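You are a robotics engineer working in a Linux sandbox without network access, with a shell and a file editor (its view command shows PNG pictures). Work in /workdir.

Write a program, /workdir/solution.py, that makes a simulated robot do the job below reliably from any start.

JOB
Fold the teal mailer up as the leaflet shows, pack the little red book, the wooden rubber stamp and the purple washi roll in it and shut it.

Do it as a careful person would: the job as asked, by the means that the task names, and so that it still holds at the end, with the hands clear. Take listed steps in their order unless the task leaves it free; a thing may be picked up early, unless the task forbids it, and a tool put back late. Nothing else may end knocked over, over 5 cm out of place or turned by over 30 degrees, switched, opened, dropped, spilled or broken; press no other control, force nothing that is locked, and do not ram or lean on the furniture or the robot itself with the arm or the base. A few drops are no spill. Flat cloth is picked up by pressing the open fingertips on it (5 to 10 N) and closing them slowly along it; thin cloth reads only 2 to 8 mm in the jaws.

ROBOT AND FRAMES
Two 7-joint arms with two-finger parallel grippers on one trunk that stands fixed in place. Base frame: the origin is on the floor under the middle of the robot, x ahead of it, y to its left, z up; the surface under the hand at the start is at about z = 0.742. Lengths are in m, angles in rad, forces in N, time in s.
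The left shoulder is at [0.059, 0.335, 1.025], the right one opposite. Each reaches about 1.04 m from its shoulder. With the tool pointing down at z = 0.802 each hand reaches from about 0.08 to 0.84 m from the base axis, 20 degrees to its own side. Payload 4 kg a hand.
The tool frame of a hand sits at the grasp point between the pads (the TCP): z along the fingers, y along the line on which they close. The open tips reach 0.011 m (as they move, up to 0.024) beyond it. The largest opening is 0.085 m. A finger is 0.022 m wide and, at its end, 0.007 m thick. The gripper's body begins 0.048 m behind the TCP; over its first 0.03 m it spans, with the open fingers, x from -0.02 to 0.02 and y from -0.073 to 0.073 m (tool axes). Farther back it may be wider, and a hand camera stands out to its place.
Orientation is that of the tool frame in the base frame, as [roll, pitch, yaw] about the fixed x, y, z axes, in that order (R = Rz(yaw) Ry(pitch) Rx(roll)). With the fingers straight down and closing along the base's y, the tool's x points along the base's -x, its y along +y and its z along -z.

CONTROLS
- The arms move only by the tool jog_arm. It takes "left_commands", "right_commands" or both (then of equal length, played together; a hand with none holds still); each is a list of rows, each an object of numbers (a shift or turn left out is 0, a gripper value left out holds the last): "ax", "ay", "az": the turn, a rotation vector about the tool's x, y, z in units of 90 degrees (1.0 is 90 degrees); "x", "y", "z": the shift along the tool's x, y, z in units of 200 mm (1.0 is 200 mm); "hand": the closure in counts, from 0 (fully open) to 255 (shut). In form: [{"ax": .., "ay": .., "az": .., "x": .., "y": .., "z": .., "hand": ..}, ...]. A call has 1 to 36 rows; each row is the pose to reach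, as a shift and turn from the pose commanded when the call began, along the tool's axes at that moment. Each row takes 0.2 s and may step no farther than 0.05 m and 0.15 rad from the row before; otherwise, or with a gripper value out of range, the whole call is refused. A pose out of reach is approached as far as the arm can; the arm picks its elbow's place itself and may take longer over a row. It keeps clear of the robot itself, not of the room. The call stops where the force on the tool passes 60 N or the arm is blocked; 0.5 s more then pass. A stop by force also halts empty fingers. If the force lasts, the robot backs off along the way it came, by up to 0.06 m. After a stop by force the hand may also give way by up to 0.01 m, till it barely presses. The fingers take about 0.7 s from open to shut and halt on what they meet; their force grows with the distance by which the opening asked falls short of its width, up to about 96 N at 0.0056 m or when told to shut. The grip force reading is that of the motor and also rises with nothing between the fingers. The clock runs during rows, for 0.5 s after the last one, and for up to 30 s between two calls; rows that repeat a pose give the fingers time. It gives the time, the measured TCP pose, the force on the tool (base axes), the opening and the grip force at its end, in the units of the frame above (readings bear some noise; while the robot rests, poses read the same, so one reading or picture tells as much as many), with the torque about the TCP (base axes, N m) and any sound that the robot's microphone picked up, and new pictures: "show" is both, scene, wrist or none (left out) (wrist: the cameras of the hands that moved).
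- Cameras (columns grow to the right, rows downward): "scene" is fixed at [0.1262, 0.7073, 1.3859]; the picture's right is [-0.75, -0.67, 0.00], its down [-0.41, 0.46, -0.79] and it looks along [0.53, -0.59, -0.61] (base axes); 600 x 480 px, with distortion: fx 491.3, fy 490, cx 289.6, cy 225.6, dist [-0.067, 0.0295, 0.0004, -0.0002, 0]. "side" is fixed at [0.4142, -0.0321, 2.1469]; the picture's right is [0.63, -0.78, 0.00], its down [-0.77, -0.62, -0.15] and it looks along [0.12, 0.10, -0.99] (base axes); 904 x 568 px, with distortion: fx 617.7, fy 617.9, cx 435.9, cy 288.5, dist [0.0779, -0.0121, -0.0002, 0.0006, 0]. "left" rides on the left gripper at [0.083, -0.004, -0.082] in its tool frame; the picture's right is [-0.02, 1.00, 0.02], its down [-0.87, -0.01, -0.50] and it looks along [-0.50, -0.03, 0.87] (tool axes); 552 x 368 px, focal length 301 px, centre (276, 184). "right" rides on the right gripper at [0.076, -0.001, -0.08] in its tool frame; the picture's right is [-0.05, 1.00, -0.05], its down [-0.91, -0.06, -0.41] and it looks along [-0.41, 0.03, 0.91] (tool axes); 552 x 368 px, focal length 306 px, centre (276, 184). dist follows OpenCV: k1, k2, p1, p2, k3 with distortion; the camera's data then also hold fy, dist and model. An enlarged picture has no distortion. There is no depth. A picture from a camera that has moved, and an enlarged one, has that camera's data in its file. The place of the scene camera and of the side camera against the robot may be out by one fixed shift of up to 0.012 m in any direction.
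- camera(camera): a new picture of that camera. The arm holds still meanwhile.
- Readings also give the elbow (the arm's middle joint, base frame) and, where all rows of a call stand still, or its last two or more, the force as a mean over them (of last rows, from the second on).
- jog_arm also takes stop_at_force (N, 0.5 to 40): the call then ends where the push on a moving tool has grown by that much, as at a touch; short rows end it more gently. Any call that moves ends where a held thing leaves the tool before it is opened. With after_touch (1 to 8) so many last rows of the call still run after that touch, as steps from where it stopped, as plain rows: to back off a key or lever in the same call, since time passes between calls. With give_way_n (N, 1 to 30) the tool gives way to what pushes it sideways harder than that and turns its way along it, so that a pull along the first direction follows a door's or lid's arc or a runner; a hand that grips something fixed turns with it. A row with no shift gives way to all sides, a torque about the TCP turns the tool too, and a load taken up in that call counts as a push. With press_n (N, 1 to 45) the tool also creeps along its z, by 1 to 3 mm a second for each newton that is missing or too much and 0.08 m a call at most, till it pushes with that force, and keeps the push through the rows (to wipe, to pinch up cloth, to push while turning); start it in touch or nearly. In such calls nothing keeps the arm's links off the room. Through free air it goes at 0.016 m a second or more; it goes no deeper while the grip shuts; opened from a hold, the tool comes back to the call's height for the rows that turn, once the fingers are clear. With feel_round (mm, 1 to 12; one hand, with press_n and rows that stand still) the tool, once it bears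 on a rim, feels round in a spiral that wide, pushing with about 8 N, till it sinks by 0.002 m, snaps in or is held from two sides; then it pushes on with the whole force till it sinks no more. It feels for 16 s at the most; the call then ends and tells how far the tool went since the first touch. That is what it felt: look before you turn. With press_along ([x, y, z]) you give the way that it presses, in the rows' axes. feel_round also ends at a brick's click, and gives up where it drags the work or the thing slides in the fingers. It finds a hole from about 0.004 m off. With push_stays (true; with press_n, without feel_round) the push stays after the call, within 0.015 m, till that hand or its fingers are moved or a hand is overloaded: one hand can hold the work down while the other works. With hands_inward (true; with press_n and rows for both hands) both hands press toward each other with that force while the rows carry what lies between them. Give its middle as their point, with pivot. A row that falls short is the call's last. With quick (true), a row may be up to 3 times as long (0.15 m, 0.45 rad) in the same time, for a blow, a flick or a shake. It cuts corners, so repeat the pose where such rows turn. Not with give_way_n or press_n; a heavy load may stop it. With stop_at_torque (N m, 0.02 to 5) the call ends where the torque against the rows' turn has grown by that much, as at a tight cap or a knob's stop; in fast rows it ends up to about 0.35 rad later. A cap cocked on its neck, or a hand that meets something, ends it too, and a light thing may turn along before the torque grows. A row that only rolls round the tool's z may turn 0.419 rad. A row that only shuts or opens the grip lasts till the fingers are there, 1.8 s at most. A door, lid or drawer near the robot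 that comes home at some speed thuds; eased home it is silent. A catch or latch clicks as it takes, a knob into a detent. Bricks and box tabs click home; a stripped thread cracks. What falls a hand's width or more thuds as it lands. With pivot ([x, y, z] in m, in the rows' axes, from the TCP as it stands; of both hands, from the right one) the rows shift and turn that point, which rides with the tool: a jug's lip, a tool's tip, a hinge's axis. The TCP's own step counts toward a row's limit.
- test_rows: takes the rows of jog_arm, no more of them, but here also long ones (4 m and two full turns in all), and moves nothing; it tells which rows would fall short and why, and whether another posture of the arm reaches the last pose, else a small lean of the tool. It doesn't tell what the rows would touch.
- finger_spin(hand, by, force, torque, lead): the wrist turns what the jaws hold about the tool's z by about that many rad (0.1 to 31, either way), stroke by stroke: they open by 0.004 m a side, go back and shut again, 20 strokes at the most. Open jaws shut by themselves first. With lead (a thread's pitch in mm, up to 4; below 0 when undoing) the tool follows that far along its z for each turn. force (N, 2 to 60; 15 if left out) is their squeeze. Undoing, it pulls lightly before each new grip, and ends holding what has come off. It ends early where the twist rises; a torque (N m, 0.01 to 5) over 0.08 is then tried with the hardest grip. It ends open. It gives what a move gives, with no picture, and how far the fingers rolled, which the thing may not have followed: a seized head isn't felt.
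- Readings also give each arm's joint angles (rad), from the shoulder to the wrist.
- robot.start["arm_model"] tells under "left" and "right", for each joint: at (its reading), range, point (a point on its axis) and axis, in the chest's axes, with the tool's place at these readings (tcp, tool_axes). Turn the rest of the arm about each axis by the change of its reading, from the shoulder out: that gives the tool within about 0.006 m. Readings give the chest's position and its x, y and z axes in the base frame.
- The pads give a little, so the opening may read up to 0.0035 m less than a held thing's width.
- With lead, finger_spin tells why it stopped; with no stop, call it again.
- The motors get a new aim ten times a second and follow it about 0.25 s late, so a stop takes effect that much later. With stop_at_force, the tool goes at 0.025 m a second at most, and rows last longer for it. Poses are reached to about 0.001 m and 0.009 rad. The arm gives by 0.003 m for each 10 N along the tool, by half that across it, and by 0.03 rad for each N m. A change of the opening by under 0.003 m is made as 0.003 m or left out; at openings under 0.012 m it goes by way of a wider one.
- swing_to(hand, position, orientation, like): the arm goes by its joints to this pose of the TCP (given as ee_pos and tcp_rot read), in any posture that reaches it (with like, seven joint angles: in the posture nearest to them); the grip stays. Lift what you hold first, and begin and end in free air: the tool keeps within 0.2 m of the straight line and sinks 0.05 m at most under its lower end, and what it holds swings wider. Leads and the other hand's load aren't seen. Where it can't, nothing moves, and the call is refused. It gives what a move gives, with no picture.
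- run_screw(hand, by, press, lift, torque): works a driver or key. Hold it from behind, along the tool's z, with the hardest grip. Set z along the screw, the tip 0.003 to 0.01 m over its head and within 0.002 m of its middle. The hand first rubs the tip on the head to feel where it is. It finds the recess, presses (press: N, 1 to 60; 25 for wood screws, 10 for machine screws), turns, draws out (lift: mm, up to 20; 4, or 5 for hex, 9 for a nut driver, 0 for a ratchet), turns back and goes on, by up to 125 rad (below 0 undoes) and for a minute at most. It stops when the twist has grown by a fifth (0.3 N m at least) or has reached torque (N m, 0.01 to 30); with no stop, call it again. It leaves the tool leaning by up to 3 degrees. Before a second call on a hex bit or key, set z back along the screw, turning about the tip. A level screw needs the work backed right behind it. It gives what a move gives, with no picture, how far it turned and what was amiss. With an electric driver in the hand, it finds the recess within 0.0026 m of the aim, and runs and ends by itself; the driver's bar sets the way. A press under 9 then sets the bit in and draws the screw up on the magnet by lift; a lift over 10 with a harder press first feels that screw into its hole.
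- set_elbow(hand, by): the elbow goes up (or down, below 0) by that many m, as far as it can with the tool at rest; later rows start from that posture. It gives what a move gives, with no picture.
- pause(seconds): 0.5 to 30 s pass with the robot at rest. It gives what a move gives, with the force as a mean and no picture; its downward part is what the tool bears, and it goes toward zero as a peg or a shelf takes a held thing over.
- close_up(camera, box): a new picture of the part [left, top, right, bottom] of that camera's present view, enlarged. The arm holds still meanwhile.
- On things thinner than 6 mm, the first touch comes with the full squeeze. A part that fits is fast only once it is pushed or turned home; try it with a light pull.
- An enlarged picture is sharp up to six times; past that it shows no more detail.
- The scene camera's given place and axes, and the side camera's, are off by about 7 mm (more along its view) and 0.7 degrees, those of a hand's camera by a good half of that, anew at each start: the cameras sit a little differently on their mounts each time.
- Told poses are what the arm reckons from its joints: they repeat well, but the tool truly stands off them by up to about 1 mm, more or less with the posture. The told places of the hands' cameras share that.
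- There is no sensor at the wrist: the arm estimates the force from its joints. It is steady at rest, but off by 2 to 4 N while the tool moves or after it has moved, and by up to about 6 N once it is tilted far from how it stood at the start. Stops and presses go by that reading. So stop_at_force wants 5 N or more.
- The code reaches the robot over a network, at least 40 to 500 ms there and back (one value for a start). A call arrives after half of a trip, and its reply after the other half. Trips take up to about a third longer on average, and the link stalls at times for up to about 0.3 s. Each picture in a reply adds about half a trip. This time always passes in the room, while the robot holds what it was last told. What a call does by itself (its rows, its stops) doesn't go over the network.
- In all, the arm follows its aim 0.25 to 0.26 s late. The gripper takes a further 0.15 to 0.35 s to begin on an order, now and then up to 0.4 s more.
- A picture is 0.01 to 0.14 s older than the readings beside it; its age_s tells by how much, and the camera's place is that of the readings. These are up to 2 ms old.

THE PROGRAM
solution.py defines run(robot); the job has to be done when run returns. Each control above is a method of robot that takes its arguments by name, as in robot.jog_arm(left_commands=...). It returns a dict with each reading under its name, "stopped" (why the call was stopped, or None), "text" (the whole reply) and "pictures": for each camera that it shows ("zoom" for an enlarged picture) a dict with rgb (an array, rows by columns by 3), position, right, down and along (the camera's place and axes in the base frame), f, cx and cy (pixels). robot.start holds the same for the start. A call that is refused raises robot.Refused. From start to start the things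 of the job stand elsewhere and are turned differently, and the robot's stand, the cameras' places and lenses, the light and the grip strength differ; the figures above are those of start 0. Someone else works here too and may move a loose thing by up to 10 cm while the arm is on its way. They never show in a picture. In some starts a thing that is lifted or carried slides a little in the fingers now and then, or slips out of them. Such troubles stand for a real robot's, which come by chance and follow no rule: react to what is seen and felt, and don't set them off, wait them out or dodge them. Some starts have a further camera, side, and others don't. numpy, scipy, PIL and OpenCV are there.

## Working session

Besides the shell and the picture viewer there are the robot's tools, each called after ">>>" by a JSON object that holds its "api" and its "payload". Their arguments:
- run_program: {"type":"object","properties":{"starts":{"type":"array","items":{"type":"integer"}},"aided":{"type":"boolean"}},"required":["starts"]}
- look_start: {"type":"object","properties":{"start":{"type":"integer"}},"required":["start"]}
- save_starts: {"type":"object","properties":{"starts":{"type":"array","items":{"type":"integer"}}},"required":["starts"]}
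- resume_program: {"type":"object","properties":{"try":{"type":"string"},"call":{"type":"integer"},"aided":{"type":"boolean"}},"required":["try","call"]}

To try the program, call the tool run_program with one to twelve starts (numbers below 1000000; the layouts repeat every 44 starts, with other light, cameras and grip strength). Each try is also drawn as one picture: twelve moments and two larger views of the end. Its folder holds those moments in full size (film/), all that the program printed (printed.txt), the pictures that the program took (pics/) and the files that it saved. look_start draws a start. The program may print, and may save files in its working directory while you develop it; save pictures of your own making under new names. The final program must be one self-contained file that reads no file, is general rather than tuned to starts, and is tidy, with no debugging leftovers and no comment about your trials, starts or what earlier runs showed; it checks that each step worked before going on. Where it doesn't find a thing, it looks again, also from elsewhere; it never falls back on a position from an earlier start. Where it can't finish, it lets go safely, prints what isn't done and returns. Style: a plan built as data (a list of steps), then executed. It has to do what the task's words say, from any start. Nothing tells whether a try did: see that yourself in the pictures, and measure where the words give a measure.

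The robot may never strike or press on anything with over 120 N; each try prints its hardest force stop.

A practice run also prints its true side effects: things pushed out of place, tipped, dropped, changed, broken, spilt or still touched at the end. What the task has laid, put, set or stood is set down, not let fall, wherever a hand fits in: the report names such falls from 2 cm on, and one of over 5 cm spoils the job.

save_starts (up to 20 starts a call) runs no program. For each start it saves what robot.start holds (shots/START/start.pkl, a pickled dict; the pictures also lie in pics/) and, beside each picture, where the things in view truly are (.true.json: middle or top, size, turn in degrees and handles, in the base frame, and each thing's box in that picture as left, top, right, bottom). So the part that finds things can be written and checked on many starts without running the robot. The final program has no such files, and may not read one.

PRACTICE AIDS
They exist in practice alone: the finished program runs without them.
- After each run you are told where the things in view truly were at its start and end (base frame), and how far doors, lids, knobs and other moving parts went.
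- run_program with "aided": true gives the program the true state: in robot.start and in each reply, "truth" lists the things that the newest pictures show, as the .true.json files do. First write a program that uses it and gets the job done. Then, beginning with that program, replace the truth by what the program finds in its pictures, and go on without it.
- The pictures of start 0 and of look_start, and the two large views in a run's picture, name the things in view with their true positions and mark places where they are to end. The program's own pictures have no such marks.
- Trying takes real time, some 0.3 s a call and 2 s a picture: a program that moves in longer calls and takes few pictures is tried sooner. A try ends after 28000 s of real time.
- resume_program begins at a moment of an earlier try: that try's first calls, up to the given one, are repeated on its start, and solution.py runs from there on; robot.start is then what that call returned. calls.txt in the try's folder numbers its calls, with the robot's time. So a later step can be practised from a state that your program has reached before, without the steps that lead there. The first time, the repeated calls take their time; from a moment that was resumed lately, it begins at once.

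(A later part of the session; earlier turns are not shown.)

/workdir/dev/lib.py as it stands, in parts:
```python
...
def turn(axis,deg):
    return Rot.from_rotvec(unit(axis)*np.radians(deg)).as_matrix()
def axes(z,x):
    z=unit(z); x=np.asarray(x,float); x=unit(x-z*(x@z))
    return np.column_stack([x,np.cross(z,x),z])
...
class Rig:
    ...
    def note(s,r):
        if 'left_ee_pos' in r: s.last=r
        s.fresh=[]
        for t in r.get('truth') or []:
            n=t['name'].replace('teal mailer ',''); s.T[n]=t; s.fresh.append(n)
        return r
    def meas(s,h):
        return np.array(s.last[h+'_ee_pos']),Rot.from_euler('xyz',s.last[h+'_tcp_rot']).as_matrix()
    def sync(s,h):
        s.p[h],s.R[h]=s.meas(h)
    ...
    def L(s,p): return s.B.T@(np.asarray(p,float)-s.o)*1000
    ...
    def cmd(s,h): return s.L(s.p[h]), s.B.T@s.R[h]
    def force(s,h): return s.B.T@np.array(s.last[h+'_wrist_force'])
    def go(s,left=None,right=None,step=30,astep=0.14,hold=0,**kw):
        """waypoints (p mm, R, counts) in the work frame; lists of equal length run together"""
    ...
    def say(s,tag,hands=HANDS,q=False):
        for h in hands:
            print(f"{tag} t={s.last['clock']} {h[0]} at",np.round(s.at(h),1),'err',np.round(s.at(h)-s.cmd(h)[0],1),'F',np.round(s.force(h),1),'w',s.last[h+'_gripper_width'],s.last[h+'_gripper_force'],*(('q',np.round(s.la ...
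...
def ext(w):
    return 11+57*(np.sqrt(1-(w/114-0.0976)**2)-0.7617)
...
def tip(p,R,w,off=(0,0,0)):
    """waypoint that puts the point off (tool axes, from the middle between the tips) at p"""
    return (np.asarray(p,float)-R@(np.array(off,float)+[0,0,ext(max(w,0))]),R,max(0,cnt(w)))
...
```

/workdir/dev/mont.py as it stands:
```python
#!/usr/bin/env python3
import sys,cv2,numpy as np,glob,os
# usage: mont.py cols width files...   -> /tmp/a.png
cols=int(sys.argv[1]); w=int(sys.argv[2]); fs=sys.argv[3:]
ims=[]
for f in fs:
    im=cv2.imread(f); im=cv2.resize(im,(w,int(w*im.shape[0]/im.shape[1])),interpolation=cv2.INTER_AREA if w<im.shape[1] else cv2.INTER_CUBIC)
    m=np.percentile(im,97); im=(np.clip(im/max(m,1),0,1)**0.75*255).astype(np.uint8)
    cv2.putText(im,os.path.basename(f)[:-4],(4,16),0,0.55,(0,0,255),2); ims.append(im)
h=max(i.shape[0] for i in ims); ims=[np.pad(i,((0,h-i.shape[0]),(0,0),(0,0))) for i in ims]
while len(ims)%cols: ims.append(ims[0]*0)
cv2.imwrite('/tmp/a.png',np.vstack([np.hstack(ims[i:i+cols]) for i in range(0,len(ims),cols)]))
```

>>> {"api": "resume_program", "payload": {"try": "006_start16", "call": 3, "aided": true}}

```text
start 16: the program ran to its end; ended at 54 s after 14 calls; force stops 0; side effects: mailer is still touched; picture: runs/010_start16/film.png
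truly, at the start (base frame, m): teal mailer middle [0.496, 0.224, 0.745], turned -95.0 degrees; little red book middle [0.649, -0.167, 0.757], turned -172.0 degrees; teal mailer inside top [0.5, 0.224, 0.746], turned -95.0 degrees; wooden rubber stamp middle [0.567, -0.193, 0.758], turned 50.0 degrees; purple washi roll middle [0.487, -0.179, 0.758], turned -75.0 degrees; order board middle [0.565, -0.174, 0.75], turned -80.0 degrees; teal mailer front wall middle [0.402, 0.233, 0.745], turned to 0.0 degrees (shut 90.0, open 0.0); teal mailer back wall middle [0.592, 0.216, 0.745], turned to -0.0 degrees (shut 90.0, open 0.0); teal mailer left outer wall middle [0.509, 0.359, 0.745], turned to -0.0 degrees (shut 90.0, open 0.0); teal mailer left front ear middle [0.414, 0.354, 0.745], turned to -0.0 degrees (shut 90.0, open 0.0); teal mailer right outer wall middle [0.484, 0.09, 0.745], turned to -0.0 degrees (shut 90.0, open 0.0); teal mailer left back ear middle [0.601, 0.337, 0.745], turned to 0.0 degrees (shut 90.0, open 0.0); teal mailer right front ear middle [0.392, 0.112, 0.745], turned to -0.0 degrees (shut 90.0, open 0.0); teal mailer right back ear middle [0.579, 0.095, 0.745], turned to 0.0 degrees (shut 90.0, open 0.0); teal mailer left wall top middle [0.512, 0.399, 0.745], turned to 0.0 degrees (shut 90.0, open 0.0); folded red t-shirt middle [0.673, -0.367, 0.773]
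truly, at the end (base frame, m): teal mailer middle [0.498, 0.226, 0.745], turned -95.0 degrees; little red book middle [0.649, -0.167, 0.757], turned -172.0 degrees; teal mailer inside top [0.502, 0.226, 0.746], turned -95.0 degrees; wooden rubber stamp middle [0.567, -0.193, 0.758], turned 50.0 degrees; purple washi roll middle [0.487, -0.179, 0.758], turned -75.0 degrees; teal mailer back wall middle [0.594, 0.217, 0.745], turned to 0.0 degrees (shut 90.0, open 0.0); teal mailer front wall middle [0.404, 0.235, 0.745], turned to 0.0 degrees (shut 90.0, open 0.0); teal mailer left outer wall middle [0.511, 0.36, 0.745], turned to 0.0 degrees (shut 90.0, open 0.0); teal mailer left back ear middle [0.603, 0.338, 0.745], turned to 0.0 degrees (shut 90.0, open 0.0); teal mailer left front ear middle [0.416, 0.356, 0.745], turned to 0.0 degrees (shut 90.0, open 0.0); teal mailer right outer wall middle [0.486, 0.092, 0.745], turned to 0.0 degrees (shut 90.0, open 0.0); teal mailer left wall top middle [0.515, 0.4, 0.745], turned to -0.0 degrees (shut 90.0, open 0.0); teal mailer right back ear middle [0.581, 0.096, 0.745], turned to 0.0 degrees (shut 90.0, open 0.0); teal mailer right front ear middle [0.393, 0.114, 0.745], turned to 0.0 degrees (shut 90.0, open 0.0); teal mailer lid middle [0.687, 0.209, 0.745], turned to -0.0 degrees (shut 90.0, open 0.0); teal mailer right wall top middle [0.482, 0.052, 0.745], turned to -0.0 degrees (shut 90.0, open 0.0)
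truly, parts that move: teal mailer front wall turns from 90 (shut) to 0 (open) degrees: 0 at the start, 0 to 0 on the way, 0 at the end; teal mailer back wall turns from 90 (shut) to 0 (open) degrees: -0 at the start, -0 to -0 on the way, 0 at the end; teal mailer left outer wall turns from 90 (shut) to 0 (open) degrees: -0 at the start, -0 to -0 on the way, 0 at the end; teal mailer left front ear turns from 90 (shut) to 0 (open) degrees: -0 at the start, -0 to -0 on the way, 0 at the end; teal mailer right outer wall turns from 90 (shut) to 0 (open) degrees: -0 at the start, -0 to -0 on the way, 0 at the end; teal mailer left back ear turns from 90 (shut) to 0 (open) degrees: 0 at the start, 0 to 0 on the way, 0 at the end; teal mailer right front ear turns from 90 (shut) to 0 (open) degrees: -0 at the start, -0 to -0 on the way, 0 at the end; teal mailer right back ear turns from 90 (shut) to 0 (open) degrees: 0 at the start, 0 to 0 on the way, 0 at the end
   ! 34.2 right hand out of reach, approached as far as the arm can: row 3 (row 3: joint 4 at its end (1 is at the shoulder); short by 0.008 m and 0.052 rad)
held t=36.1 r at [10.2 20.  27.4] err [0. 0. 0.] F [-3.8 -4.1 22. ] w 0.0 66.0
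held 38.5 ang 0.0 hinge [-57.9   1.3   1.8] edge along 83.6 normal -1.2 Fr 0.4 Ft 0.2
pushed 41.4 ang -0.0 hinge [-56.9   1.4   1.8] edge along 61.5 normal 1.2 Fr 6.9 Ft 9.3
8 43.5 ang 0.0 hinge [-56.9   1.4   1.8] edge along 57.5 normal 7.0 Fr 0.1 Ft -0.4
14 45.7 ang 0.0 hinge [-56.9   1.4   1.8] edge along 56.2 normal 13.6 Fr -0.6 Ft -0.5
released 48.6 ang 0.0 hinge [-56.9   1.4   1.8] edge along 69.1 normal 69.0 Fr -0.3 Ft -1.1
later 48.6 ang 0.0 hinge [-56.9   2.4   1.8] edge along 69.0 normal 69.0 Fr -0.3 Ft -1.1
```

```bash
cd /workdir; cat > dev/e2.py <<'E'
def run(robot):
    g=Rig(robot); g.o=np.array([0.4965,0.2245,0.7432]); g.B=turn(Z,-5.17)
    RR=turn(Y,8)@turn(X,15)@axes(-Z,-Y)
    g.go(right=[tip([10,20,15],RR,0),tip([10,20,9],RR,0)])
    g.go(right=(None,None),hold=4,press_n=28,push_stays=True,press_along=(RR.T@-Z).tolist()); g.sync('right'); g.say('held',['right'])
    def see(tag):
        g.note(robot.camera(camera='left')); t=g.T['front wall']; h=g.L(t['pivot'])
        p,R=g.meas('left'); e=g.L(p+R@(off+[0,0,ext(w)])/1000)
        a=np.radians(t['now']); d=e-[h[0],0,1.5]; F=g.force('left')
        print(tag,'ang',t['now'],'hinge',np.round(h,1),'edge along %.1f normal %.1f'%(-d[0]*np.cos(a)+d[2]*np.sin(a),d[0]*np.sin(a)+d[2]*np.cos(a)),'Fr %.1f Ft %.1f'%(-F[0]*np.cos(a)+F[2]*np.sin(a),F[0]*np.sin(a)+F[2]*np.cos(a))); return t['now'],h[0]
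    for name,tilt,w,o in (('back',0,0,7),('back',10,0,7),('inner',-3,85,-42.5)):
        RL=turn(Y,tilt)@axes(-Z,Y); off=RL.T@(turn(Y,tilt)@X*o)
        g.go(left=[tip([-138,30,12],RL,w,off)],hold=3)
        g.go(left=[tip([-138,30,-1.5],RL,w,off)],step=5)
        a,h=see(f'{name} {tilt}')
        for d in (2,5,8,11,14):
            u=h-73+d
            g.go(left=tip([u,30,-1.5],RL,w,off),step=2)
            p,R=g.meas('left'); e=g.L(p+R@(off+[0,0,ext(w)])/1000)
            print('   d',d,'edge',np.round(e-[h-73,30,0],1),'F',np.round(g.force('left'),1),'w',g.last['left_gripper_width'])
            if d in (2,8,14): robot.close_up(camera='left',box=[250,200,370,280] if w==0 else [110,190,230,270])
            if -g.force('left')[0]>11: break
        a,h=see('pushed')
        r=h-u
        def arc(a,r): return [h-r*np.cos(np.radians(a)),30,-0.6+r*np.sin(np.radians(a))]
        for A in (12,20,28,36,46,58):
            g.go(left=tip(arc(A,r),RL,w,off),step=3)
            a,_=see(str(A))
            if a<A-10: break
        g.go(left=tip(arc(A*0.8,r+40),RL,w,off),step=10)
        if see('released')[0]>3: break
E
dev/b dev/e2.py
```

```text
(no output)
```

>>> {"api": "resume_program", "payload": {"try": "006_start16", "call": 3, "aided": true}}

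```text
start 16: the program ran to its end; ended at 64 s after 26 calls; force stops 0; side effects: mailer is still touched; picture: runs/011_start16/film.png
truly, at the start (base frame, m): teal mailer middle [0.496, 0.224, 0.745], turned -95.0 degrees; little red book middle [0.649, -0.167, 0.757], turned -172.0 degrees; teal mailer inside top [0.5, 0.224, 0.746], turned -95.0 degrees; wooden rubber stamp middle [0.567, -0.193, 0.758], turned 50.0 degrees; purple washi roll middle [0.487, -0.179, 0.758], turned -75.0 degrees; order board middle [0.565, -0.174, 0.75], turned -80.0 degrees; teal mailer front wall middle [0.402, 0.233, 0.745], turned to 0.0 degrees (shut 90.0, open 0.0); teal mailer back wall middle [0.592, 0.216, 0.745], turned to -0.0 degrees (shut 90.0, open 0.0); teal mailer left outer wall middle [0.509, 0.359, 0.745], turned to -0.0 degrees (shut 90.0, open 0.0); teal mailer left front ear middle [0.414, 0.354, 0.745], turned to -0.0 degrees (shut 90.0, open 0.0); teal mailer right outer wall middle [0.484, 0.09, 0.745], turned to -0.0 degrees (shut 90.0, open 0.0); teal mailer left back ear middle [0.601, 0.337, 0.745], turned to 0.0 degrees (shut 90.0, open 0.0); teal mailer right front ear middle [0.392, 0.112, 0.745], turned to -0.0 degrees (shut 90.0, open 0.0); teal mailer right back ear middle [0.579, 0.095, 0.745], turned to 0.0 degrees (shut 90.0, open 0.0); teal mailer left wall top middle [0.512, 0.399, 0.745], turned to 0.0 degrees (shut 90.0, open 0.0); folded red t-shirt middle [0.673, -0.367, 0.773]
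truly, at the end (base frame, m): teal mailer middle [0.503, 0.228, 0.745], turned -95.0 degrees; little red book middle [0.649, -0.167, 0.757], turned -172.0 degrees; teal mailer inside top [0.507, 0.227, 0.746], turned -95.0 degrees; wooden rubber stamp middle [0.567, -0.193, 0.758], turned 50.0 degrees; purple washi roll middle [0.487, -0.179, 0.758], turned -75.0 degrees; teal mailer back wall middle [0.598, 0.219, 0.745], turned to 0.0 degrees (shut 90.0, open 0.0); teal mailer front wall middle [0.411, 0.237, 0.759], turned to 23.5 degrees (shut 90.0, open 0.0); teal mailer left outer wall middle [0.516, 0.362, 0.745], turned to 0.0 degrees (shut 90.0, open 0.0); teal mailer left front ear middle [0.424, 0.357, 0.759], turned to 0.0 degrees (shut 90.0, open 0.0); teal mailer left back ear middle [0.608, 0.34, 0.745], turned to 0.0 degrees (shut 90.0, open 0.0); teal mailer right outer wall middle [0.49, 0.093, 0.745], turned to 0.0 degrees (shut 90.0, open 0.0); teal mailer right back ear middle [0.585, 0.098, 0.745], turned to 0.0 degrees (shut 90.0, open 0.0); teal mailer left wall top middle [0.519, 0.402, 0.745], turned to -0.0 degrees (shut 90.0, open 0.0); teal mailer right front ear middle [0.401, 0.116, 0.759], turned to 0.0 degrees (shut 90.0, open 0.0); teal mailer lid middle [0.691, 0.21, 0.745], turned to -0.0 degrees (shut 90.0, open 0.0); teal mailer right wall top middle [0.486, 0.054, 0.745], turned to 0.0 degrees (shut 90.0, open 0.0)
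truly, parts that move: teal mailer front wall turns from 90 (shut) to 0 (open) degrees: 0 at the start, 0 to 52.3 on the way, 23.5 at the end; teal mailer back wall turns from 90 (shut) to 0 (open) degrees: -0 at the start, -0 to -0 on the way, 0 at the end; teal mailer left outer wall turns from 90 (shut) to 0 (open) degrees: -0 at the start, -0 to -0 on the way, 0 at the end; teal mailer left front ear turns from 90 (shut) to 0 (open) degrees: -0 at the start, -0 to -0 on the way, 0 at the end; teal mailer right outer wall turns from 90 (shut) to 0 (open) degrees: -0 at the start, -0 to -0 on the way, 0 at the end; teal mailer left back ear turns from 90 (shut) to 0 (open) degrees: 0 at the start, 0 to 0 on the way, 0 at the end; teal mailer right front ear turns from 90 (shut) to 0 (open) degrees: -0 at the start, -0 to -0 on the way, 0 at the end; teal mailer right back ear turns from 90 (shut) to 0 (open) degrees: 0 at the start, 0 to 0 on the way, 0 at the end
held t=35.5 r at [15.5 15.7 28.4] err [0. 0. 0.] F [-4.3 -7.1 25.3] w 0.0 82.7
back 0 ang 0.0 hinge [-57.9   2.3   1.8] edge along 79.6 normal -1.8 Fr 0.4 Ft 2.5
   d 2 edge [ 1.2 -0.4 -0.3] F [-3.2 -1.5  2.5] w 0.0
   d 5 edge [ 2.3 -0.1 -0.1] F [-5.9 -2.   3.6] w 0.0
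   d 8 edge [ 4.1  0.4 -0.5] F [-9.1 -1.8  4.7] w 0.0
   d 11 edge [ 4.5  0.5 -0.5] F [-11.8  -2.    4.3] w 0.0
pushed ang -0.0 hinge [-54.    3.6   1.8] edge along 72.4 normal -2.0 Fr 11.8 Ft 4.3
12 ang 9.6 hinge [-53.1   3.7   1.8] edge along 71.3 normal -1.5 Fr 7.0 Ft -3.6
20 ang 16.2 hinge [-53.1   3.7   1.8] edge along 70.9 normal -1.3 Fr 7.0 Ft -4.1
28 ang 23.3 hinge [-53.1   3.7   1.8] edge along 70.3 normal -0.3 Fr 7.8 Ft -3.9
36 ang 30.9 hinge [-53.1   3.7   1.8] edge along 70.1 normal 0.1 Fr 8.5 Ft -3.5
46 ang 39.9 hinge [-53.1   3.7   1.8] edge along 69.8 normal 0.5 Fr 11.5 Ft -3.6
58 ang 52.3 hinge [-53.1   3.7   1.8] edge along 69.5 normal 1.1 Fr 14.3 Ft -3.8
released ang 23.5 hinge [-53.1   3.7   1.8] edge along 97.4 normal 39.3 Fr -0.2 Ft 0.2
```

```bash
cd /workdir; d=$(ls -d runs/*|tail -1); head -c 900 $d/printed.txt; dev/mont.py 3 450 $(ls $d/pics/*zoom.png | grep -v 000_)
```

```text
held t=35.5 r at [15.5 15.7 28.4] err [0. 0. 0.] F [-4.3 -7.1 25.3] w 0.0 82.7
back 0 ang 0.0 hinge [-57.9   2.3   1.8] edge along 79.6 normal -1.8 Fr 0.4 Ft 2.5
   d 2 edge [ 1.2 -0.4 -0.3] F [-3.2 -1.5  2.5] w 0.0
   d 5 edge [ 2.3 -0.1 -0.1] F [-5.9 -2.   3.6] w 0.0
   d 8 edge [ 4.1  0.4 -0.5] F [-9.1 -1.8  4.7] w 0.0
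   d 11 edge [ 4.5  0.5 -0.5] F [-11.8  -2.    4.3] w 0.0
pushed ang -0.0 hinge [-54.    3.6   1.8] edge along 72.4 normal -2.0 Fr 11.8 Ft 4.3
12 ang 9.6 hinge [-53.1   3.7   1.8] edge along 71.3 normal -1.5 Fr 7.0 Ft -3.6
20 ang 16.2 hinge [-53.1   3.7   1.8] edge along 70.9 normal -1.3 Fr 7.0 Ft -4.1
28 ang 23.3 hinge [-53.1   3.7   1.8] edge along 70.3 normal -0.3 Fr 7.8 Ft -3.9
36 ang 30.9 hinge [-53.1   3.7   1.8] edge along 70.1 normal 0.1 Fr 8.5 Ft -3.5
46 ang 39.9 hinge [-53.1   3.7   1.8] edge along 69.8 normal 0.5 Fr 11.5 Ft -3.6
58 ang 52.3 hinge [-53.1   3.7
```

View /tmp/a.png

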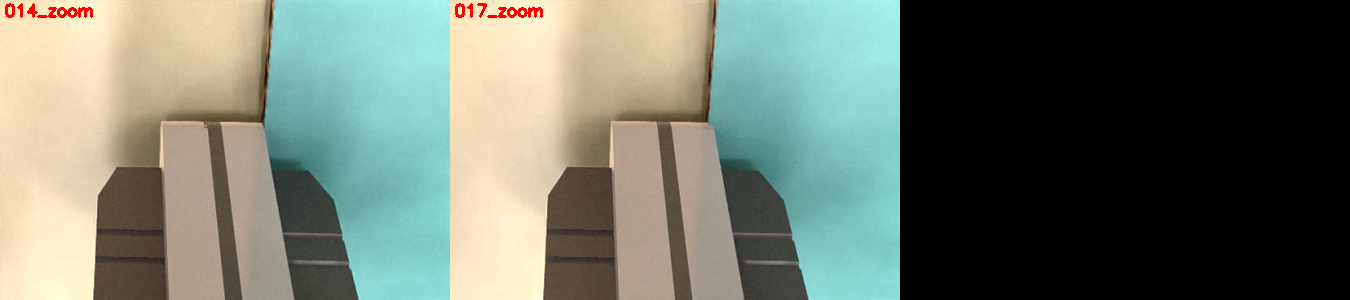

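```bash
cd /workdir
cat > dev/e3.py <<'E'
def run(robot):
    g=Rig(robot); g.o=np.array([0.503,0.228,0.7432]); g.B=turn(Z,-5.17)
    RR=turn(Y,10)@turn(X,20)@axes(-Z,-Y); RL=axes(-Z,Y); off=RL.T@(X*7); w=0
    g.go(right=[(g.cmd('right')[0]+15*Z,None),tip([42,-50,15],RR,0),tip([42,-50,10],RR,0)])
    g.go(right=(None,None),hold=4,press_n=20,push_stays=True,press_along=(RR.T@-Z).tolist()); g.sync('right'); g.say('held',['right'])
    def see(tag):
        g.note(robot.camera(camera='left')); t=g.T['front wall']; h=g.L(t['pivot'])
        p,R=g.meas('left'); e=g.L(p+R@(off+[0,0,ext(w)])/1000)
        a=np.radians(t['now']); d=e-[h[0],0,1.5]; F=g.force('left')
        print(tag,g.last['clock'],'ang',t['now'],'hinge',np.round(h,1),'edge along %.1f normal %.1f'%(-d[0]*np.cos(a)+d[2]*np.sin(a),d[0]*np.sin(a)+d[2]*np.cos(a)),'Fr %.1f Ft %.1f'%(-F[0]*np.cos(a)+F[2]*np.sin(a),F[0]*np.sin(a)+F[2]*np.cos(a))); return t['now'],h[0]
    a,h=see('held')
    def pt(A):
        a=np.radians(A); e=np.array([-np.cos(a),0,np.sin(a)]); n=np.array([np.sin(a),0,np.cos(a)]); H=np.array([h,35,1.5])
        return H+73*e-1.5*n-15*Z-5*X if A<80 else H+58*e-1.5*n
    for A in (90,120,135,150):
        a0=max(a-12,15)
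        g.go(left=[tip(pt(a0)-10*X,RL,0,off)]+[tip(pt(b),RL,0,off) for b in np.linspace(a0,A,int((A-a0)/10)+1)])
        see(str(A))
        g.go(left=[tip(pt(b),RL,0,off) for b in np.linspace(A,A-70,6)])
        a,_=see('  released')
    robot.pause(seconds=10)
    see('later')
E
dev/b dev/e3.py
```

```text
(no output)
```

>>> {"api": "resume_program", "payload": {"try": "011_start16", "call": 26, "aided": true}}

```text
start 16: the program ran to its end; ended at 105 s after 21 calls; force stops 0; side effects: mailer is still touched; picture: runs/012_start16/film.png
truly, at the start (base frame, m): teal mailer middle [0.496, 0.224, 0.745], turned -95.0 degrees; little red book middle [0.649, -0.167, 0.757], turned -172.0 degrees; teal mailer inside top [0.5, 0.224, 0.746], turned -95.0 degrees; wooden rubber stamp middle [0.567, -0.193, 0.758], turned 50.0 degrees; purple washi roll middle [0.487, -0.179, 0.758], turned -75.0 degrees; order board middle [0.565, -0.174, 0.75], turned -80.0 degrees; teal mailer front wall middle [0.402, 0.233, 0.745], turned to 0.0 degrees (shut 90.0, open 0.0); teal mailer back wall middle [0.592, 0.216, 0.745], turned to -0.0 degrees (shut 90.0, open 0.0); teal mailer left outer wall middle [0.509, 0.359, 0.745], turned to -0.0 degrees (shut 90.0, open 0.0); teal mailer left front ear middle [0.414, 0.354, 0.745], turned to -0.0 degrees (shut 90.0, open 0.0); teal mailer right outer wall middle [0.484, 0.09, 0.745], turned to -0.0 degrees (shut 90.0, open 0.0); teal mailer left back ear middle [0.601, 0.337, 0.745], turned to 0.0 degrees (shut 90.0, open 0.0); teal mailer right front ear middle [0.392, 0.112, 0.745], turned to -0.0 degrees (shut 90.0, open 0.0); teal mailer right back ear middle [0.579, 0.095, 0.745], turned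 to 0.0 degrees (shut 90.0, open 0.0); teal mailer left wall top middle [0.512, 0.399, 0.745], turned to 0.0 degrees (shut 90.0, open 0.0); folded red t-shirt middle [0.673, -0.367, 0.773]
truly, at the end (base frame, m): teal mailer middle [0.534, 0.159, 0.745], turned -98.0 degrees; little red book middle [0.649, -0.167, 0.757], turned -172.0 degrees; teal mailer inside top [0.538, 0.158, 0.746], turned -98.0 degrees; wooden rubber stamp middle [0.567, -0.193, 0.758], turned 50.0 degrees; purple washi roll middle [0.487, -0.179, 0.758], turned -75.0 degrees; teal mailer left front ear middle [0.461, 0.292, 0.758], turned to 0.0 degrees (shut 90.0, open 0.0); teal mailer back wall middle [0.629, 0.145, 0.745], turned to 0.0 degrees (shut 90.0, open 0.0); teal mailer front wall middle [0.442, 0.172, 0.758], turned to 21.1 degrees (shut 90.0, open 0.0); teal mailer left outer wall middle [0.554, 0.292, 0.745], turned to 0.1 degrees (shut 90.0, open 0.0); teal mailer left wall top middle [0.56, 0.332, 0.745], turned to -0.0 degrees (shut 90.0, open 0.0); teal mailer left back ear middle [0.645, 0.265, 0.745], turned to 0.1 degrees (shut 90.0, open 0.0); teal mailer right outer wall middle [0.515, 0.025, 0.745], turned to 0.0 degrees (shut 90.0, open 0.0); teal mailer right back ear middle [0.61, 0.025, 0.745], turned to 0.0 degrees (shut 90.0, open 0.0); teal mailer right front ear middle [0.426, 0.052, 0.758], turned to 0.0 degrees (shut 90.0, open 0.0); teal mailer left inner wall middle [0.566, 0.371, 0.745], turned to 0.0 degrees (shut 90.0, open 0.0); teal mailer lid middle [0.722, 0.131, 0.745], turned to -0.0 degrees (shut 90.0, open 0.0)
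truly, parts that move: teal mailer front wall turns from 90 (shut) to 0 (open) degrees: 0 at the start, 0 to 52.3 on the way, 21.1 at the end; teal mailer back wall turns from 90 (shut) to 0 (open) degrees: -0 at the start, -0 to -0 on the way, 0 at the end; teal mailer left outer wall turns from 90 (shut) to 0 (open) degrees: -0 at the start, -0 to 0.1 on the way, 0.1 at the end; teal mailer left front ear turns from 90 (shut) to 0 (open) degrees: -0 at the start, -0 to -0 on the way, 0 at the end; teal mailer right outer wall turns from 90 (shut) to 0 (open) degrees: -0 at the start, -0 to -0 on the way, 0 at the end; teal mailer left back ear turns from 90 (shut) to 0 (open) degrees: 0 at the start, 0 to 0.1 on the way, 0.1 at the end; teal mailer right front ear turns from 90 (shut) to 0 (open) degrees: -0 at the start, -0 to -0 on the way, 0 at the end; teal mailer right back ear turns from 90 (shut) to 0 (open) degrees: 0 at the start, 0 to 0 on the way, 0 at the end
held t=64.5 r at [ 40.2 -52.7  28.5] err [0. 0. 0.] F [-4.8  8.6 19.1] w 0.0 82.6
held 64.5 ang 22.4 hinge [-30.5 -62.    1.8] edge along 80.0 normal 25.8 Fr 1.3 Ft 0.7
90 68.0 ang 21.1 hinge [-21.4 -63.2   1.8] edge along 25.5 normal 51.3 Fr 0.9 Ft -0.0
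  released 71.5 ang 21.1 hinge [-21.4 -63.2   1.8] edge along 73.5 normal -20.7 Fr -0.3 Ft 0.4
120 75.3 ang 21.1 hinge [-21.4 -63.2   1.8] edge along -5.3 normal 56.5 Fr -0.5 Ft 0.8
  released 78.1 ang 21.1 hinge [-21.4 -63.2   1.8] edge along 66.5 normal 16.8 Fr -0.1 Ft 0.7
135 82.6 ang 21.1 hinge [-21.4 -63.2   1.8] edge along -20.3 normal 53.1 Fr 0.9 Ft 0.3
  released 85.4 ang 21.1 hinge [-21.4 -63.2   1.8] edge along 55.3 normal 32.3 Fr -0.5 Ft 0.3
150 90.2 ang 21.1 hinge [-21.4 -63.2   1.8] edge along -33.9 normal 45.1 Fr 0.5 Ft 0.0
  released 93.1 ang 21.1 hinge [-21.4 -63.2   1.8] edge along 33.7 normal 47.8 Fr 0.4 Ft -0.4
later 93.1 ang 21.1 hinge [-21.4 -63.2   1.8] edge along 33.7 normal 47.8 Fr 0.4 Ft -0.4
```

```bash
cd /workdir; python3 - <<'E'
s=open('/workdir/dev/e3.py').read()
s=s.replace("    g.go(right=[(g.cmd('right')[0]+15*Z,None),tip(","    g.go(right=(g.cmd('right')[0]+35*Z,None)); g.say('lifted',['right']); g.sync('right')\n    g.go(right=[tip(")
s=s.replace("        a,_=see('  released')","        a,_=see('  released'); g.note(robot.pause(seconds=2)); see('  later')").replace("    robot.pause(seconds=10)\n    see('later')\n","")
open('/workdir/dev/e3.py','w').write(s)
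E
dev/b dev/e3.py
```

```text
(no output)
```

>>> {"api": "resume_program", "payload": {"try": "011_start16", "call": 26, "aided": true}}

```text
start 16: the program ran to its end; ended at 108 s after 28 calls; force stops 0; side effects: mailer is still touched; mailer front is still touched; picture: runs/013_start16/film.png
truly, at the start (base frame, m): teal mailer middle [0.496, 0.224, 0.745], turned -95.0 degrees; little red book middle [0.649, -0.167, 0.757], turned -172.0 degrees; teal mailer inside top [0.5, 0.224, 0.746], turned -95.0 degrees; wooden rubber stamp middle [0.567, -0.193, 0.758], turned 50.0 degrees; purple washi roll middle [0.487, -0.179, 0.758], turned -75.0 degrees; order board middle [0.565, -0.174, 0.75], turned -80.0 degrees; teal mailer front wall middle [0.402, 0.233, 0.745], turned to 0.0 degrees (shut 90.0, open 0.0); teal mailer back wall middle [0.592, 0.216, 0.745], turned to -0.0 degrees (shut 90.0, open 0.0); teal mailer left outer wall middle [0.509, 0.359, 0.745], turned to -0.0 degrees (shut 90.0, open 0.0); teal mailer left front ear middle [0.414, 0.354, 0.745], turned to -0.0 degrees (shut 90.0, open 0.0); teal mailer right outer wall middle [0.484, 0.09, 0.745], turned to -0.0 degrees (shut 90.0, open 0.0); teal mailer left back ear middle [0.601, 0.337, 0.745], turned to 0.0 degrees (shut 90.0, open 0.0); teal mailer right front ear middle [0.392, 0.112, 0.745], turned to -0.0 degrees (shut 90.0, open 0.0); teal mailer right back ear middle [0.579, 0.095, 0.745], turned to 0.0 degrees (shut 90.0, open 0.0); teal mailer left wall top middle [0.512, 0.399, 0.745], turned to 0.0 degrees (shut 90.0, open 0.0); folded red t-shirt middle [0.673, -0.367, 0.773]
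truly, at the end (base frame, m): teal mailer middle [0.517, 0.23, 0.745], turned -99.0 degrees; little red book middle [0.649, -0.167, 0.757], turned -172.0 degrees; teal mailer inside top [0.521, 0.229, 0.746], turned -99.0 degrees; wooden rubber stamp middle [0.567, -0.193, 0.758], turned 50.0 degrees; purple washi roll middle [0.487, -0.179, 0.758], turned -75.0 degrees; teal mailer front wall middle [0.456, 0.24, 0.781], turned to 84.9 degrees (shut 90.0, open 0.0); teal mailer back wall middle [0.612, 0.215, 0.745], turned to 0.0 degrees (shut 90.0, open 0.0); teal mailer right back ear middle [0.591, 0.096, 0.745], turned to 0.0 degrees (shut 90.0, open 0.0); teal mailer right outer wall middle [0.496, 0.097, 0.745], turned to 0.0 degrees (shut 90.0, open 0.0); teal mailer left front ear middle [0.472, 0.36, 0.78], turned to -4.5 degrees (shut 90.0, open 0.0); teal mailer right front ear middle [0.435, 0.12, 0.78], turned to -4.5 degrees (shut 90.0, open 0.0); teal mailer right wall top middle [0.49, 0.057, 0.745], turned to 0.0 degrees (shut 90.0, open 0.0); teal mailer left outer wall middle [0.538, 0.363, 0.745], turned to 0.1 degrees (shut 90.0, open 0.0); teal mailer lid middle [0.704, 0.201, 0.745], turned to -0.0 degrees (shut 90.0, open 0.0); teal mailer right lid wing middle [0.686, 0.088, 0.745], turned to 0.0 degrees (shut 90.0, open 0.0); teal mailer right inner wall middle [0.484, 0.019, 0.745], turned to 0.0 degrees (shut 90.0, open 0.0)
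truly, parts that move: teal mailer front wall turns from 90 (shut) to 0 (open) degrees: 0 at the start, 0 to 143.1 on the way, 84.9 at the end; teal mailer back wall turns from 90 (shut) to 0 (open) degrees: -0 at the start, -0 to -0 on the way, 0 at the end; teal mailer left outer wall turns from 90 (shut) to 0 (open) degrees: -0 at the start, -0 to 0.1 on the way, 0.1 at the end; teal mailer left front ear turns from 90 (shut) to 0 (open) degrees: -0 at the start, -17.1 to -0 on the way, -4.5 at the end; teal mailer right outer wall turns from 90 (shut) to 0 (open) degrees: -0 at the start, -0 to -0 on the way, 0 at the end; teal mailer left back ear turns from 90 (shut) to 0 (open) degrees: 0 at the start, 0 to 0.1 on the way, 0.1 at the end; teal mailer right front ear turns from 90 (shut) to 0 (open) degrees: -0 at the start, -17.1 to -0 on the way, -4.5 at the end; teal mailer right back ear turns from 90 (shut) to 0 (open) degrees: 0 at the start, 0 to 0 on the way, 0 at the end
lifted t=62.8 r at [ 8.   9.9 39.7] err [ -5.1  -3.6 -23.8] F [-0.5  1.4 -1.5] w 0.0 65.2
held t=67.2 r at [ 46.9 -56.2  28.7] err [0. 0. 0.] F [-3.5 -4.6 19.4] w 0.0 82.6
held 67.2 ang 22.6 hinge [-52.2   0.3   1.8] edge along 60.0 normal 33.8 Fr 1.6 Ft 0.2
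90 71.0 ang 93.6 hinge [-47.6   4.7   1.8] edge along 56.1 normal -5.2 Fr -0.1 Ft -3.1
  released 74.5 ang 47.3 hinge [-47.6   4.7   1.8] edge along 53.0 normal -47.9 Fr 0.0 Ft -0.5
  later 78.0 ang 47.3 hinge [-47.6   4.7   1.8] edge along 53.4 normal -47.7 Fr -0.1 Ft -0.2
120 81.5 ang 118.8 hinge [-45.8   6.9   1.8] edge along 57.6 normal -0.4 Fr -0.6 Ft -4.4
  released 84.2 ang 62.0 hinge [-45.8   6.9   1.8] edge along 58.6 normal -28.3 Fr 0.7 Ft 0.7
  later 87.7 ang 62.0 hinge [-45.8   6.9   1.8] edge along 58.8 normal -28.3 Fr 0.8 Ft 0.8
135 91.2 ang 132.2 hinge [-45.8   6.9   1.8] edge along 58.3 normal 1.1 Fr 0.3 Ft -3.0
  released 93.8 ang 70.2 hinge [-45.8   6.9   1.8] edge along 59.0 normal -17.9 Fr 0.3 Ft 0.2
  later 97.4 ang 70.2 hinge [-45.8   6.9   1.8] edge along 58.8 normal -17.8 Fr 0.3 Ft 0.3
150 101.0 ang 143.1 hinge [-44.8   7.    1.8] edge along 58.6 normal 2.2 Fr 0.8 Ft -11.3
  released 103.7 ang 85.0 hinge [-44.8   7.    1.8] edge along 57.5 normal -7.1 Fr 0.3 Ft 0.2
  later 107.2 ang 84.9 hinge [-44.8   7.    1.8] edge along 56.9 normal -7.6 Fr 0.6 Ft -0.2
```

```bash
cd /workdir
cat > dev/e3.py <<'E'
def run(robot):
    g=Rig(robot); g.o=np.array([0.517,0.230,0.7432]); g.B=turn(Z,-8.8)
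    RL=axes(-Z,Y); off=RL.T@(X*7); w=0
    def see(tag):
        g.note(robot.camera(camera='left')); t=g.T['front wall']; h=g.L(t['pivot'])
        p,R=g.meas('left'); e=g.L(p+R@(off+[0,0,ext(w)])/1000)
        a=np.radians(t['now']); d=e-[h[0],0,1.5]; F=g.force('left')
        print(tag,g.last['clock'],'ang',t['now'],'ear',g.T['left front ear']['now'],'hinge',np.round(h,1),'edge along %.1f normal %.1f'%(-d[0]*np.cos(a)+d[2]*np.sin(a),d[0]*np.sin(a)+d[2]*np.cos(a)),'Fr %.1f Ft %.1f'%(-F[0]*np.cos(a)+F[2]*np.sin(a),F[0]*np.sin(a)+F[2]*np.cos(a))); return t['now'],h[0]
    a,h=see('held')
    def pt(A):
        a=np.radians(A); e=np.array([-np.cos(a),0,np.sin(a)]); n=np.array([np.sin(a),0,np.cos(a)]); H=np.array([h,35,1.5])
        return H+62*e-1.5*n
    for A,T in ((143,0),(143,12),(160,0),(170,0),(180,0)):
        g.go(left=[tip(pt(b),RL,0,off) for b in np.linspace(70,A,8)])
        see(str(A))
        if T: g.note(robot.pause(seconds=T)); see('  waited')
        g.go(left=[tip(pt(b),RL,0,off) for b in np.linspace(A,62,7)])
        a,_=see('  released')
E
dev/b dev/e3.py
```

```text
(no output)
```

>>> {"api": "resume_program", "payload": {"try": "013_start16", "call": 54, "aided": true}}

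```text
start 16: the program ran to its end; ended at 152 s after 23 calls; force stops 0; side effects: mailer is still touched; picture: runs/014_start16/film.png
truly, at the start (base frame, m): teal mailer middle [0.496, 0.224, 0.745], turned -95.0 degrees; little red book middle [0.649, -0.167, 0.757], turned -172.0 degrees; teal mailer inside top [0.5, 0.224, 0.746], turned -95.0 degrees; wooden rubber stamp middle [0.567, -0.193, 0.758], turned 50.0 degrees; purple washi roll middle [0.487, -0.179, 0.758], turned -75.0 degrees; order board middle [0.565, -0.174, 0.75], turned -80.0 degrees; teal mailer front wall middle [0.402, 0.233, 0.745], turned to 0.0 degrees (shut 90.0, open 0.0); teal mailer back wall middle [0.592, 0.216, 0.745], turned to -0.0 degrees (shut 90.0, open 0.0); teal mailer left outer wall middle [0.509, 0.359, 0.745], turned to -0.0 degrees (shut 90.0, open 0.0); teal mailer left front ear middle [0.414, 0.354, 0.745], turned to -0.0 degrees (shut 90.0, open 0.0); teal mailer right outer wall middle [0.484, 0.09, 0.745], turned to -0.0 degrees (shut 90.0, open 0.0); teal mailer left back ear middle [0.601, 0.337, 0.745], turned to 0.0 degrees (shut 90.0, open 0.0); teal mailer right front ear middle [0.392, 0.112, 0.745], turned to -0.0 degrees (shut 90.0, open 0.0); teal mailer right back ear middle [0.579, 0.095, 0.745], turned to 0.0 degrees (shut 90.0, open 0.0); teal mailer left wall top middle [0.512, 0.399, 0.745], turned to 0.0 degrees (shut 90.0, open 0.0); folded red t-shirt middle [0.673, -0.367, 0.773]
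truly, at the end (base frame, m): teal mailer middle [0.517, 0.23, 0.745], turned -99.0 degrees; little red book middle [0.649, -0.167, 0.757], turned -172.0 degrees; teal mailer inside top [0.521, 0.23, 0.746], turned -99.0 degrees; wooden rubber stamp middle [0.567, -0.193, 0.758], turned 50.0 degrees; purple washi roll middle [0.487, -0.179, 0.758], turned -75.0 degrees; teal mailer front wall middle [0.462, 0.239, 0.781], turned to 94.4 degrees (shut 90.0, open 0.0); teal mailer back wall middle [0.612, 0.215, 0.745], turned to 0.0 degrees (shut 90.0, open 0.0); teal mailer right back ear middle [0.591, 0.095, 0.745], turned to 0.0 degrees (shut 90.0, open 0.0); teal mailer right outer wall middle [0.496, 0.097, 0.745], turned to 0.0 degrees (shut 90.0, open 0.0); teal mailer left front ear middle [0.463, 0.355, 0.781], turned to -41.7 degrees (shut 90.0, open 0.0); teal mailer right wall top middle [0.49, 0.058, 0.745], turned to 0.0 degrees (shut 90.0, open 0.0); teal mailer right front ear middle [0.426, 0.129, 0.781], turned to -41.7 degrees (shut 90.0, open 0.0); teal mailer left outer wall middle [0.539, 0.364, 0.745], turned to 0.1 degrees (shut 90.0, open 0.0); teal mailer lid middle [0.704, 0.2, 0.745], turned to -0.0 degrees (shut 90.0, open 0.0); teal mailer right lid wing middle [0.686, 0.087, 0.745], turned to 0.0 degrees (shut 90.0, open 0.0); teal mailer right inner wall middle [0.484, 0.019, 0.745], turned to -0.0 degrees (shut 90.0, open 0.0)
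truly, parts that move: teal mailer front wall turns from 90 (shut) to 0 (open) degrees: 0 at the start, 0 to 162.4 on the way, 94.4 at the end; teal mailer back wall turns from 90 (shut) to 0 (open) degrees: -0 at the start, -0 to -0 on the way, 0 at the end; teal mailer left outer wall turns from 90 (shut) to 0 (open) degrees: -0 at the start, -0 to 0.1 on the way, 0.1 at the end; teal mailer left front ear turns from 90 (shut) to 0 (open) degrees: -0 at the start, -78.8 to -0 on the way, -41.7 at the end; teal mailer right outer wall turns from 90 (shut) to 0 (open) degrees: -0 at the start, -0 to -0 on the way, 0 at the end; teal mailer left back ear turns from 90 (shut) to 0 (open) degrees: 0 at the start, 0 to 0.1 on the way, 0.1 at the end; teal mailer right front ear turns from 90 (shut) to 0 (open) degrees: -0 at the start, -78.8 to -0 on the way, -41.7 at the end; teal mailer right back ear turns from 90 (shut) to 0 (open) degrees: 0 at the start, 0 to 0 on the way, 0 at the end
held 107.6 ang 84.9 ear -4.5 hinge [-58.7   0.    1.8] edge along 57.0 normal -9.3 Fr 0.5 Ft -0.2
143 110.9 ang 139.7 ear -10.4 hinge [-58.7   0.    1.8] edge along 62.4 normal 0.3 Fr -0.6 Ft -6.8
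  released 113.7 ang 79.5 ear -4.4 hinge [-58.7   0.    1.8] edge along 58.9 normal -19.6 Fr 0.7 Ft 2.1
143 116.8 ang 140.0 ear -10.9 hinge [-58.7   0.    1.8] edge along 62.4 normal 0.0 Fr 0.3 Ft -6.7
  waited 130.3 ang 140.1 ear -11.5 hinge [-58.7   0.    1.8] edge along 62.5 normal 0.9 Fr -0.2 Ft -6.1
  released 133.3 ang 82.1 ear -4.5 hinge [-58.7   0.    1.8] edge along 57.6 normal -22.6 Fr 0.4 Ft -0.1
160 136.4 ang 153.1 ear -48.8 hinge [-58.7   0.    1.8] edge along 62.3 normal -1.4 Fr -2.1 Ft -20.7
  released 139.3 ang 87.0 ear -25.7 hinge [-58.7   0.    1.8] edge along 55.7 normal -27.7 Fr 0.6 Ft 0.6
170 142.4 ang 161.2 ear -76.9 hinge [-58.7   0.    1.8] edge along 63.1 normal 1.1 Fr -1.8 Ft -18.9
  released 145.3 ang 91.5 ear -38.2 hinge [-58.7   0.    1.8] edge along 53.1 normal -31.8 Fr 0.3 Ft 0.9
180 148.3 ang 162.4 ear -78.8 hinge [-58.7   0.    1.8] edge along 62.9 normal 1.1 Fr -3.9 Ft -38.4
  released 151.4 ang 94.4 ear -41.7 hinge [-58.8   1.    1.8] edge along 51.6 normal -34.5 Fr 0.8 Ft 0.6
```

```bash
tail -2 /workdir/runs/013_start16/calls.txt
```

```text
53 107.2 s pause
54 107.6 s camera
```

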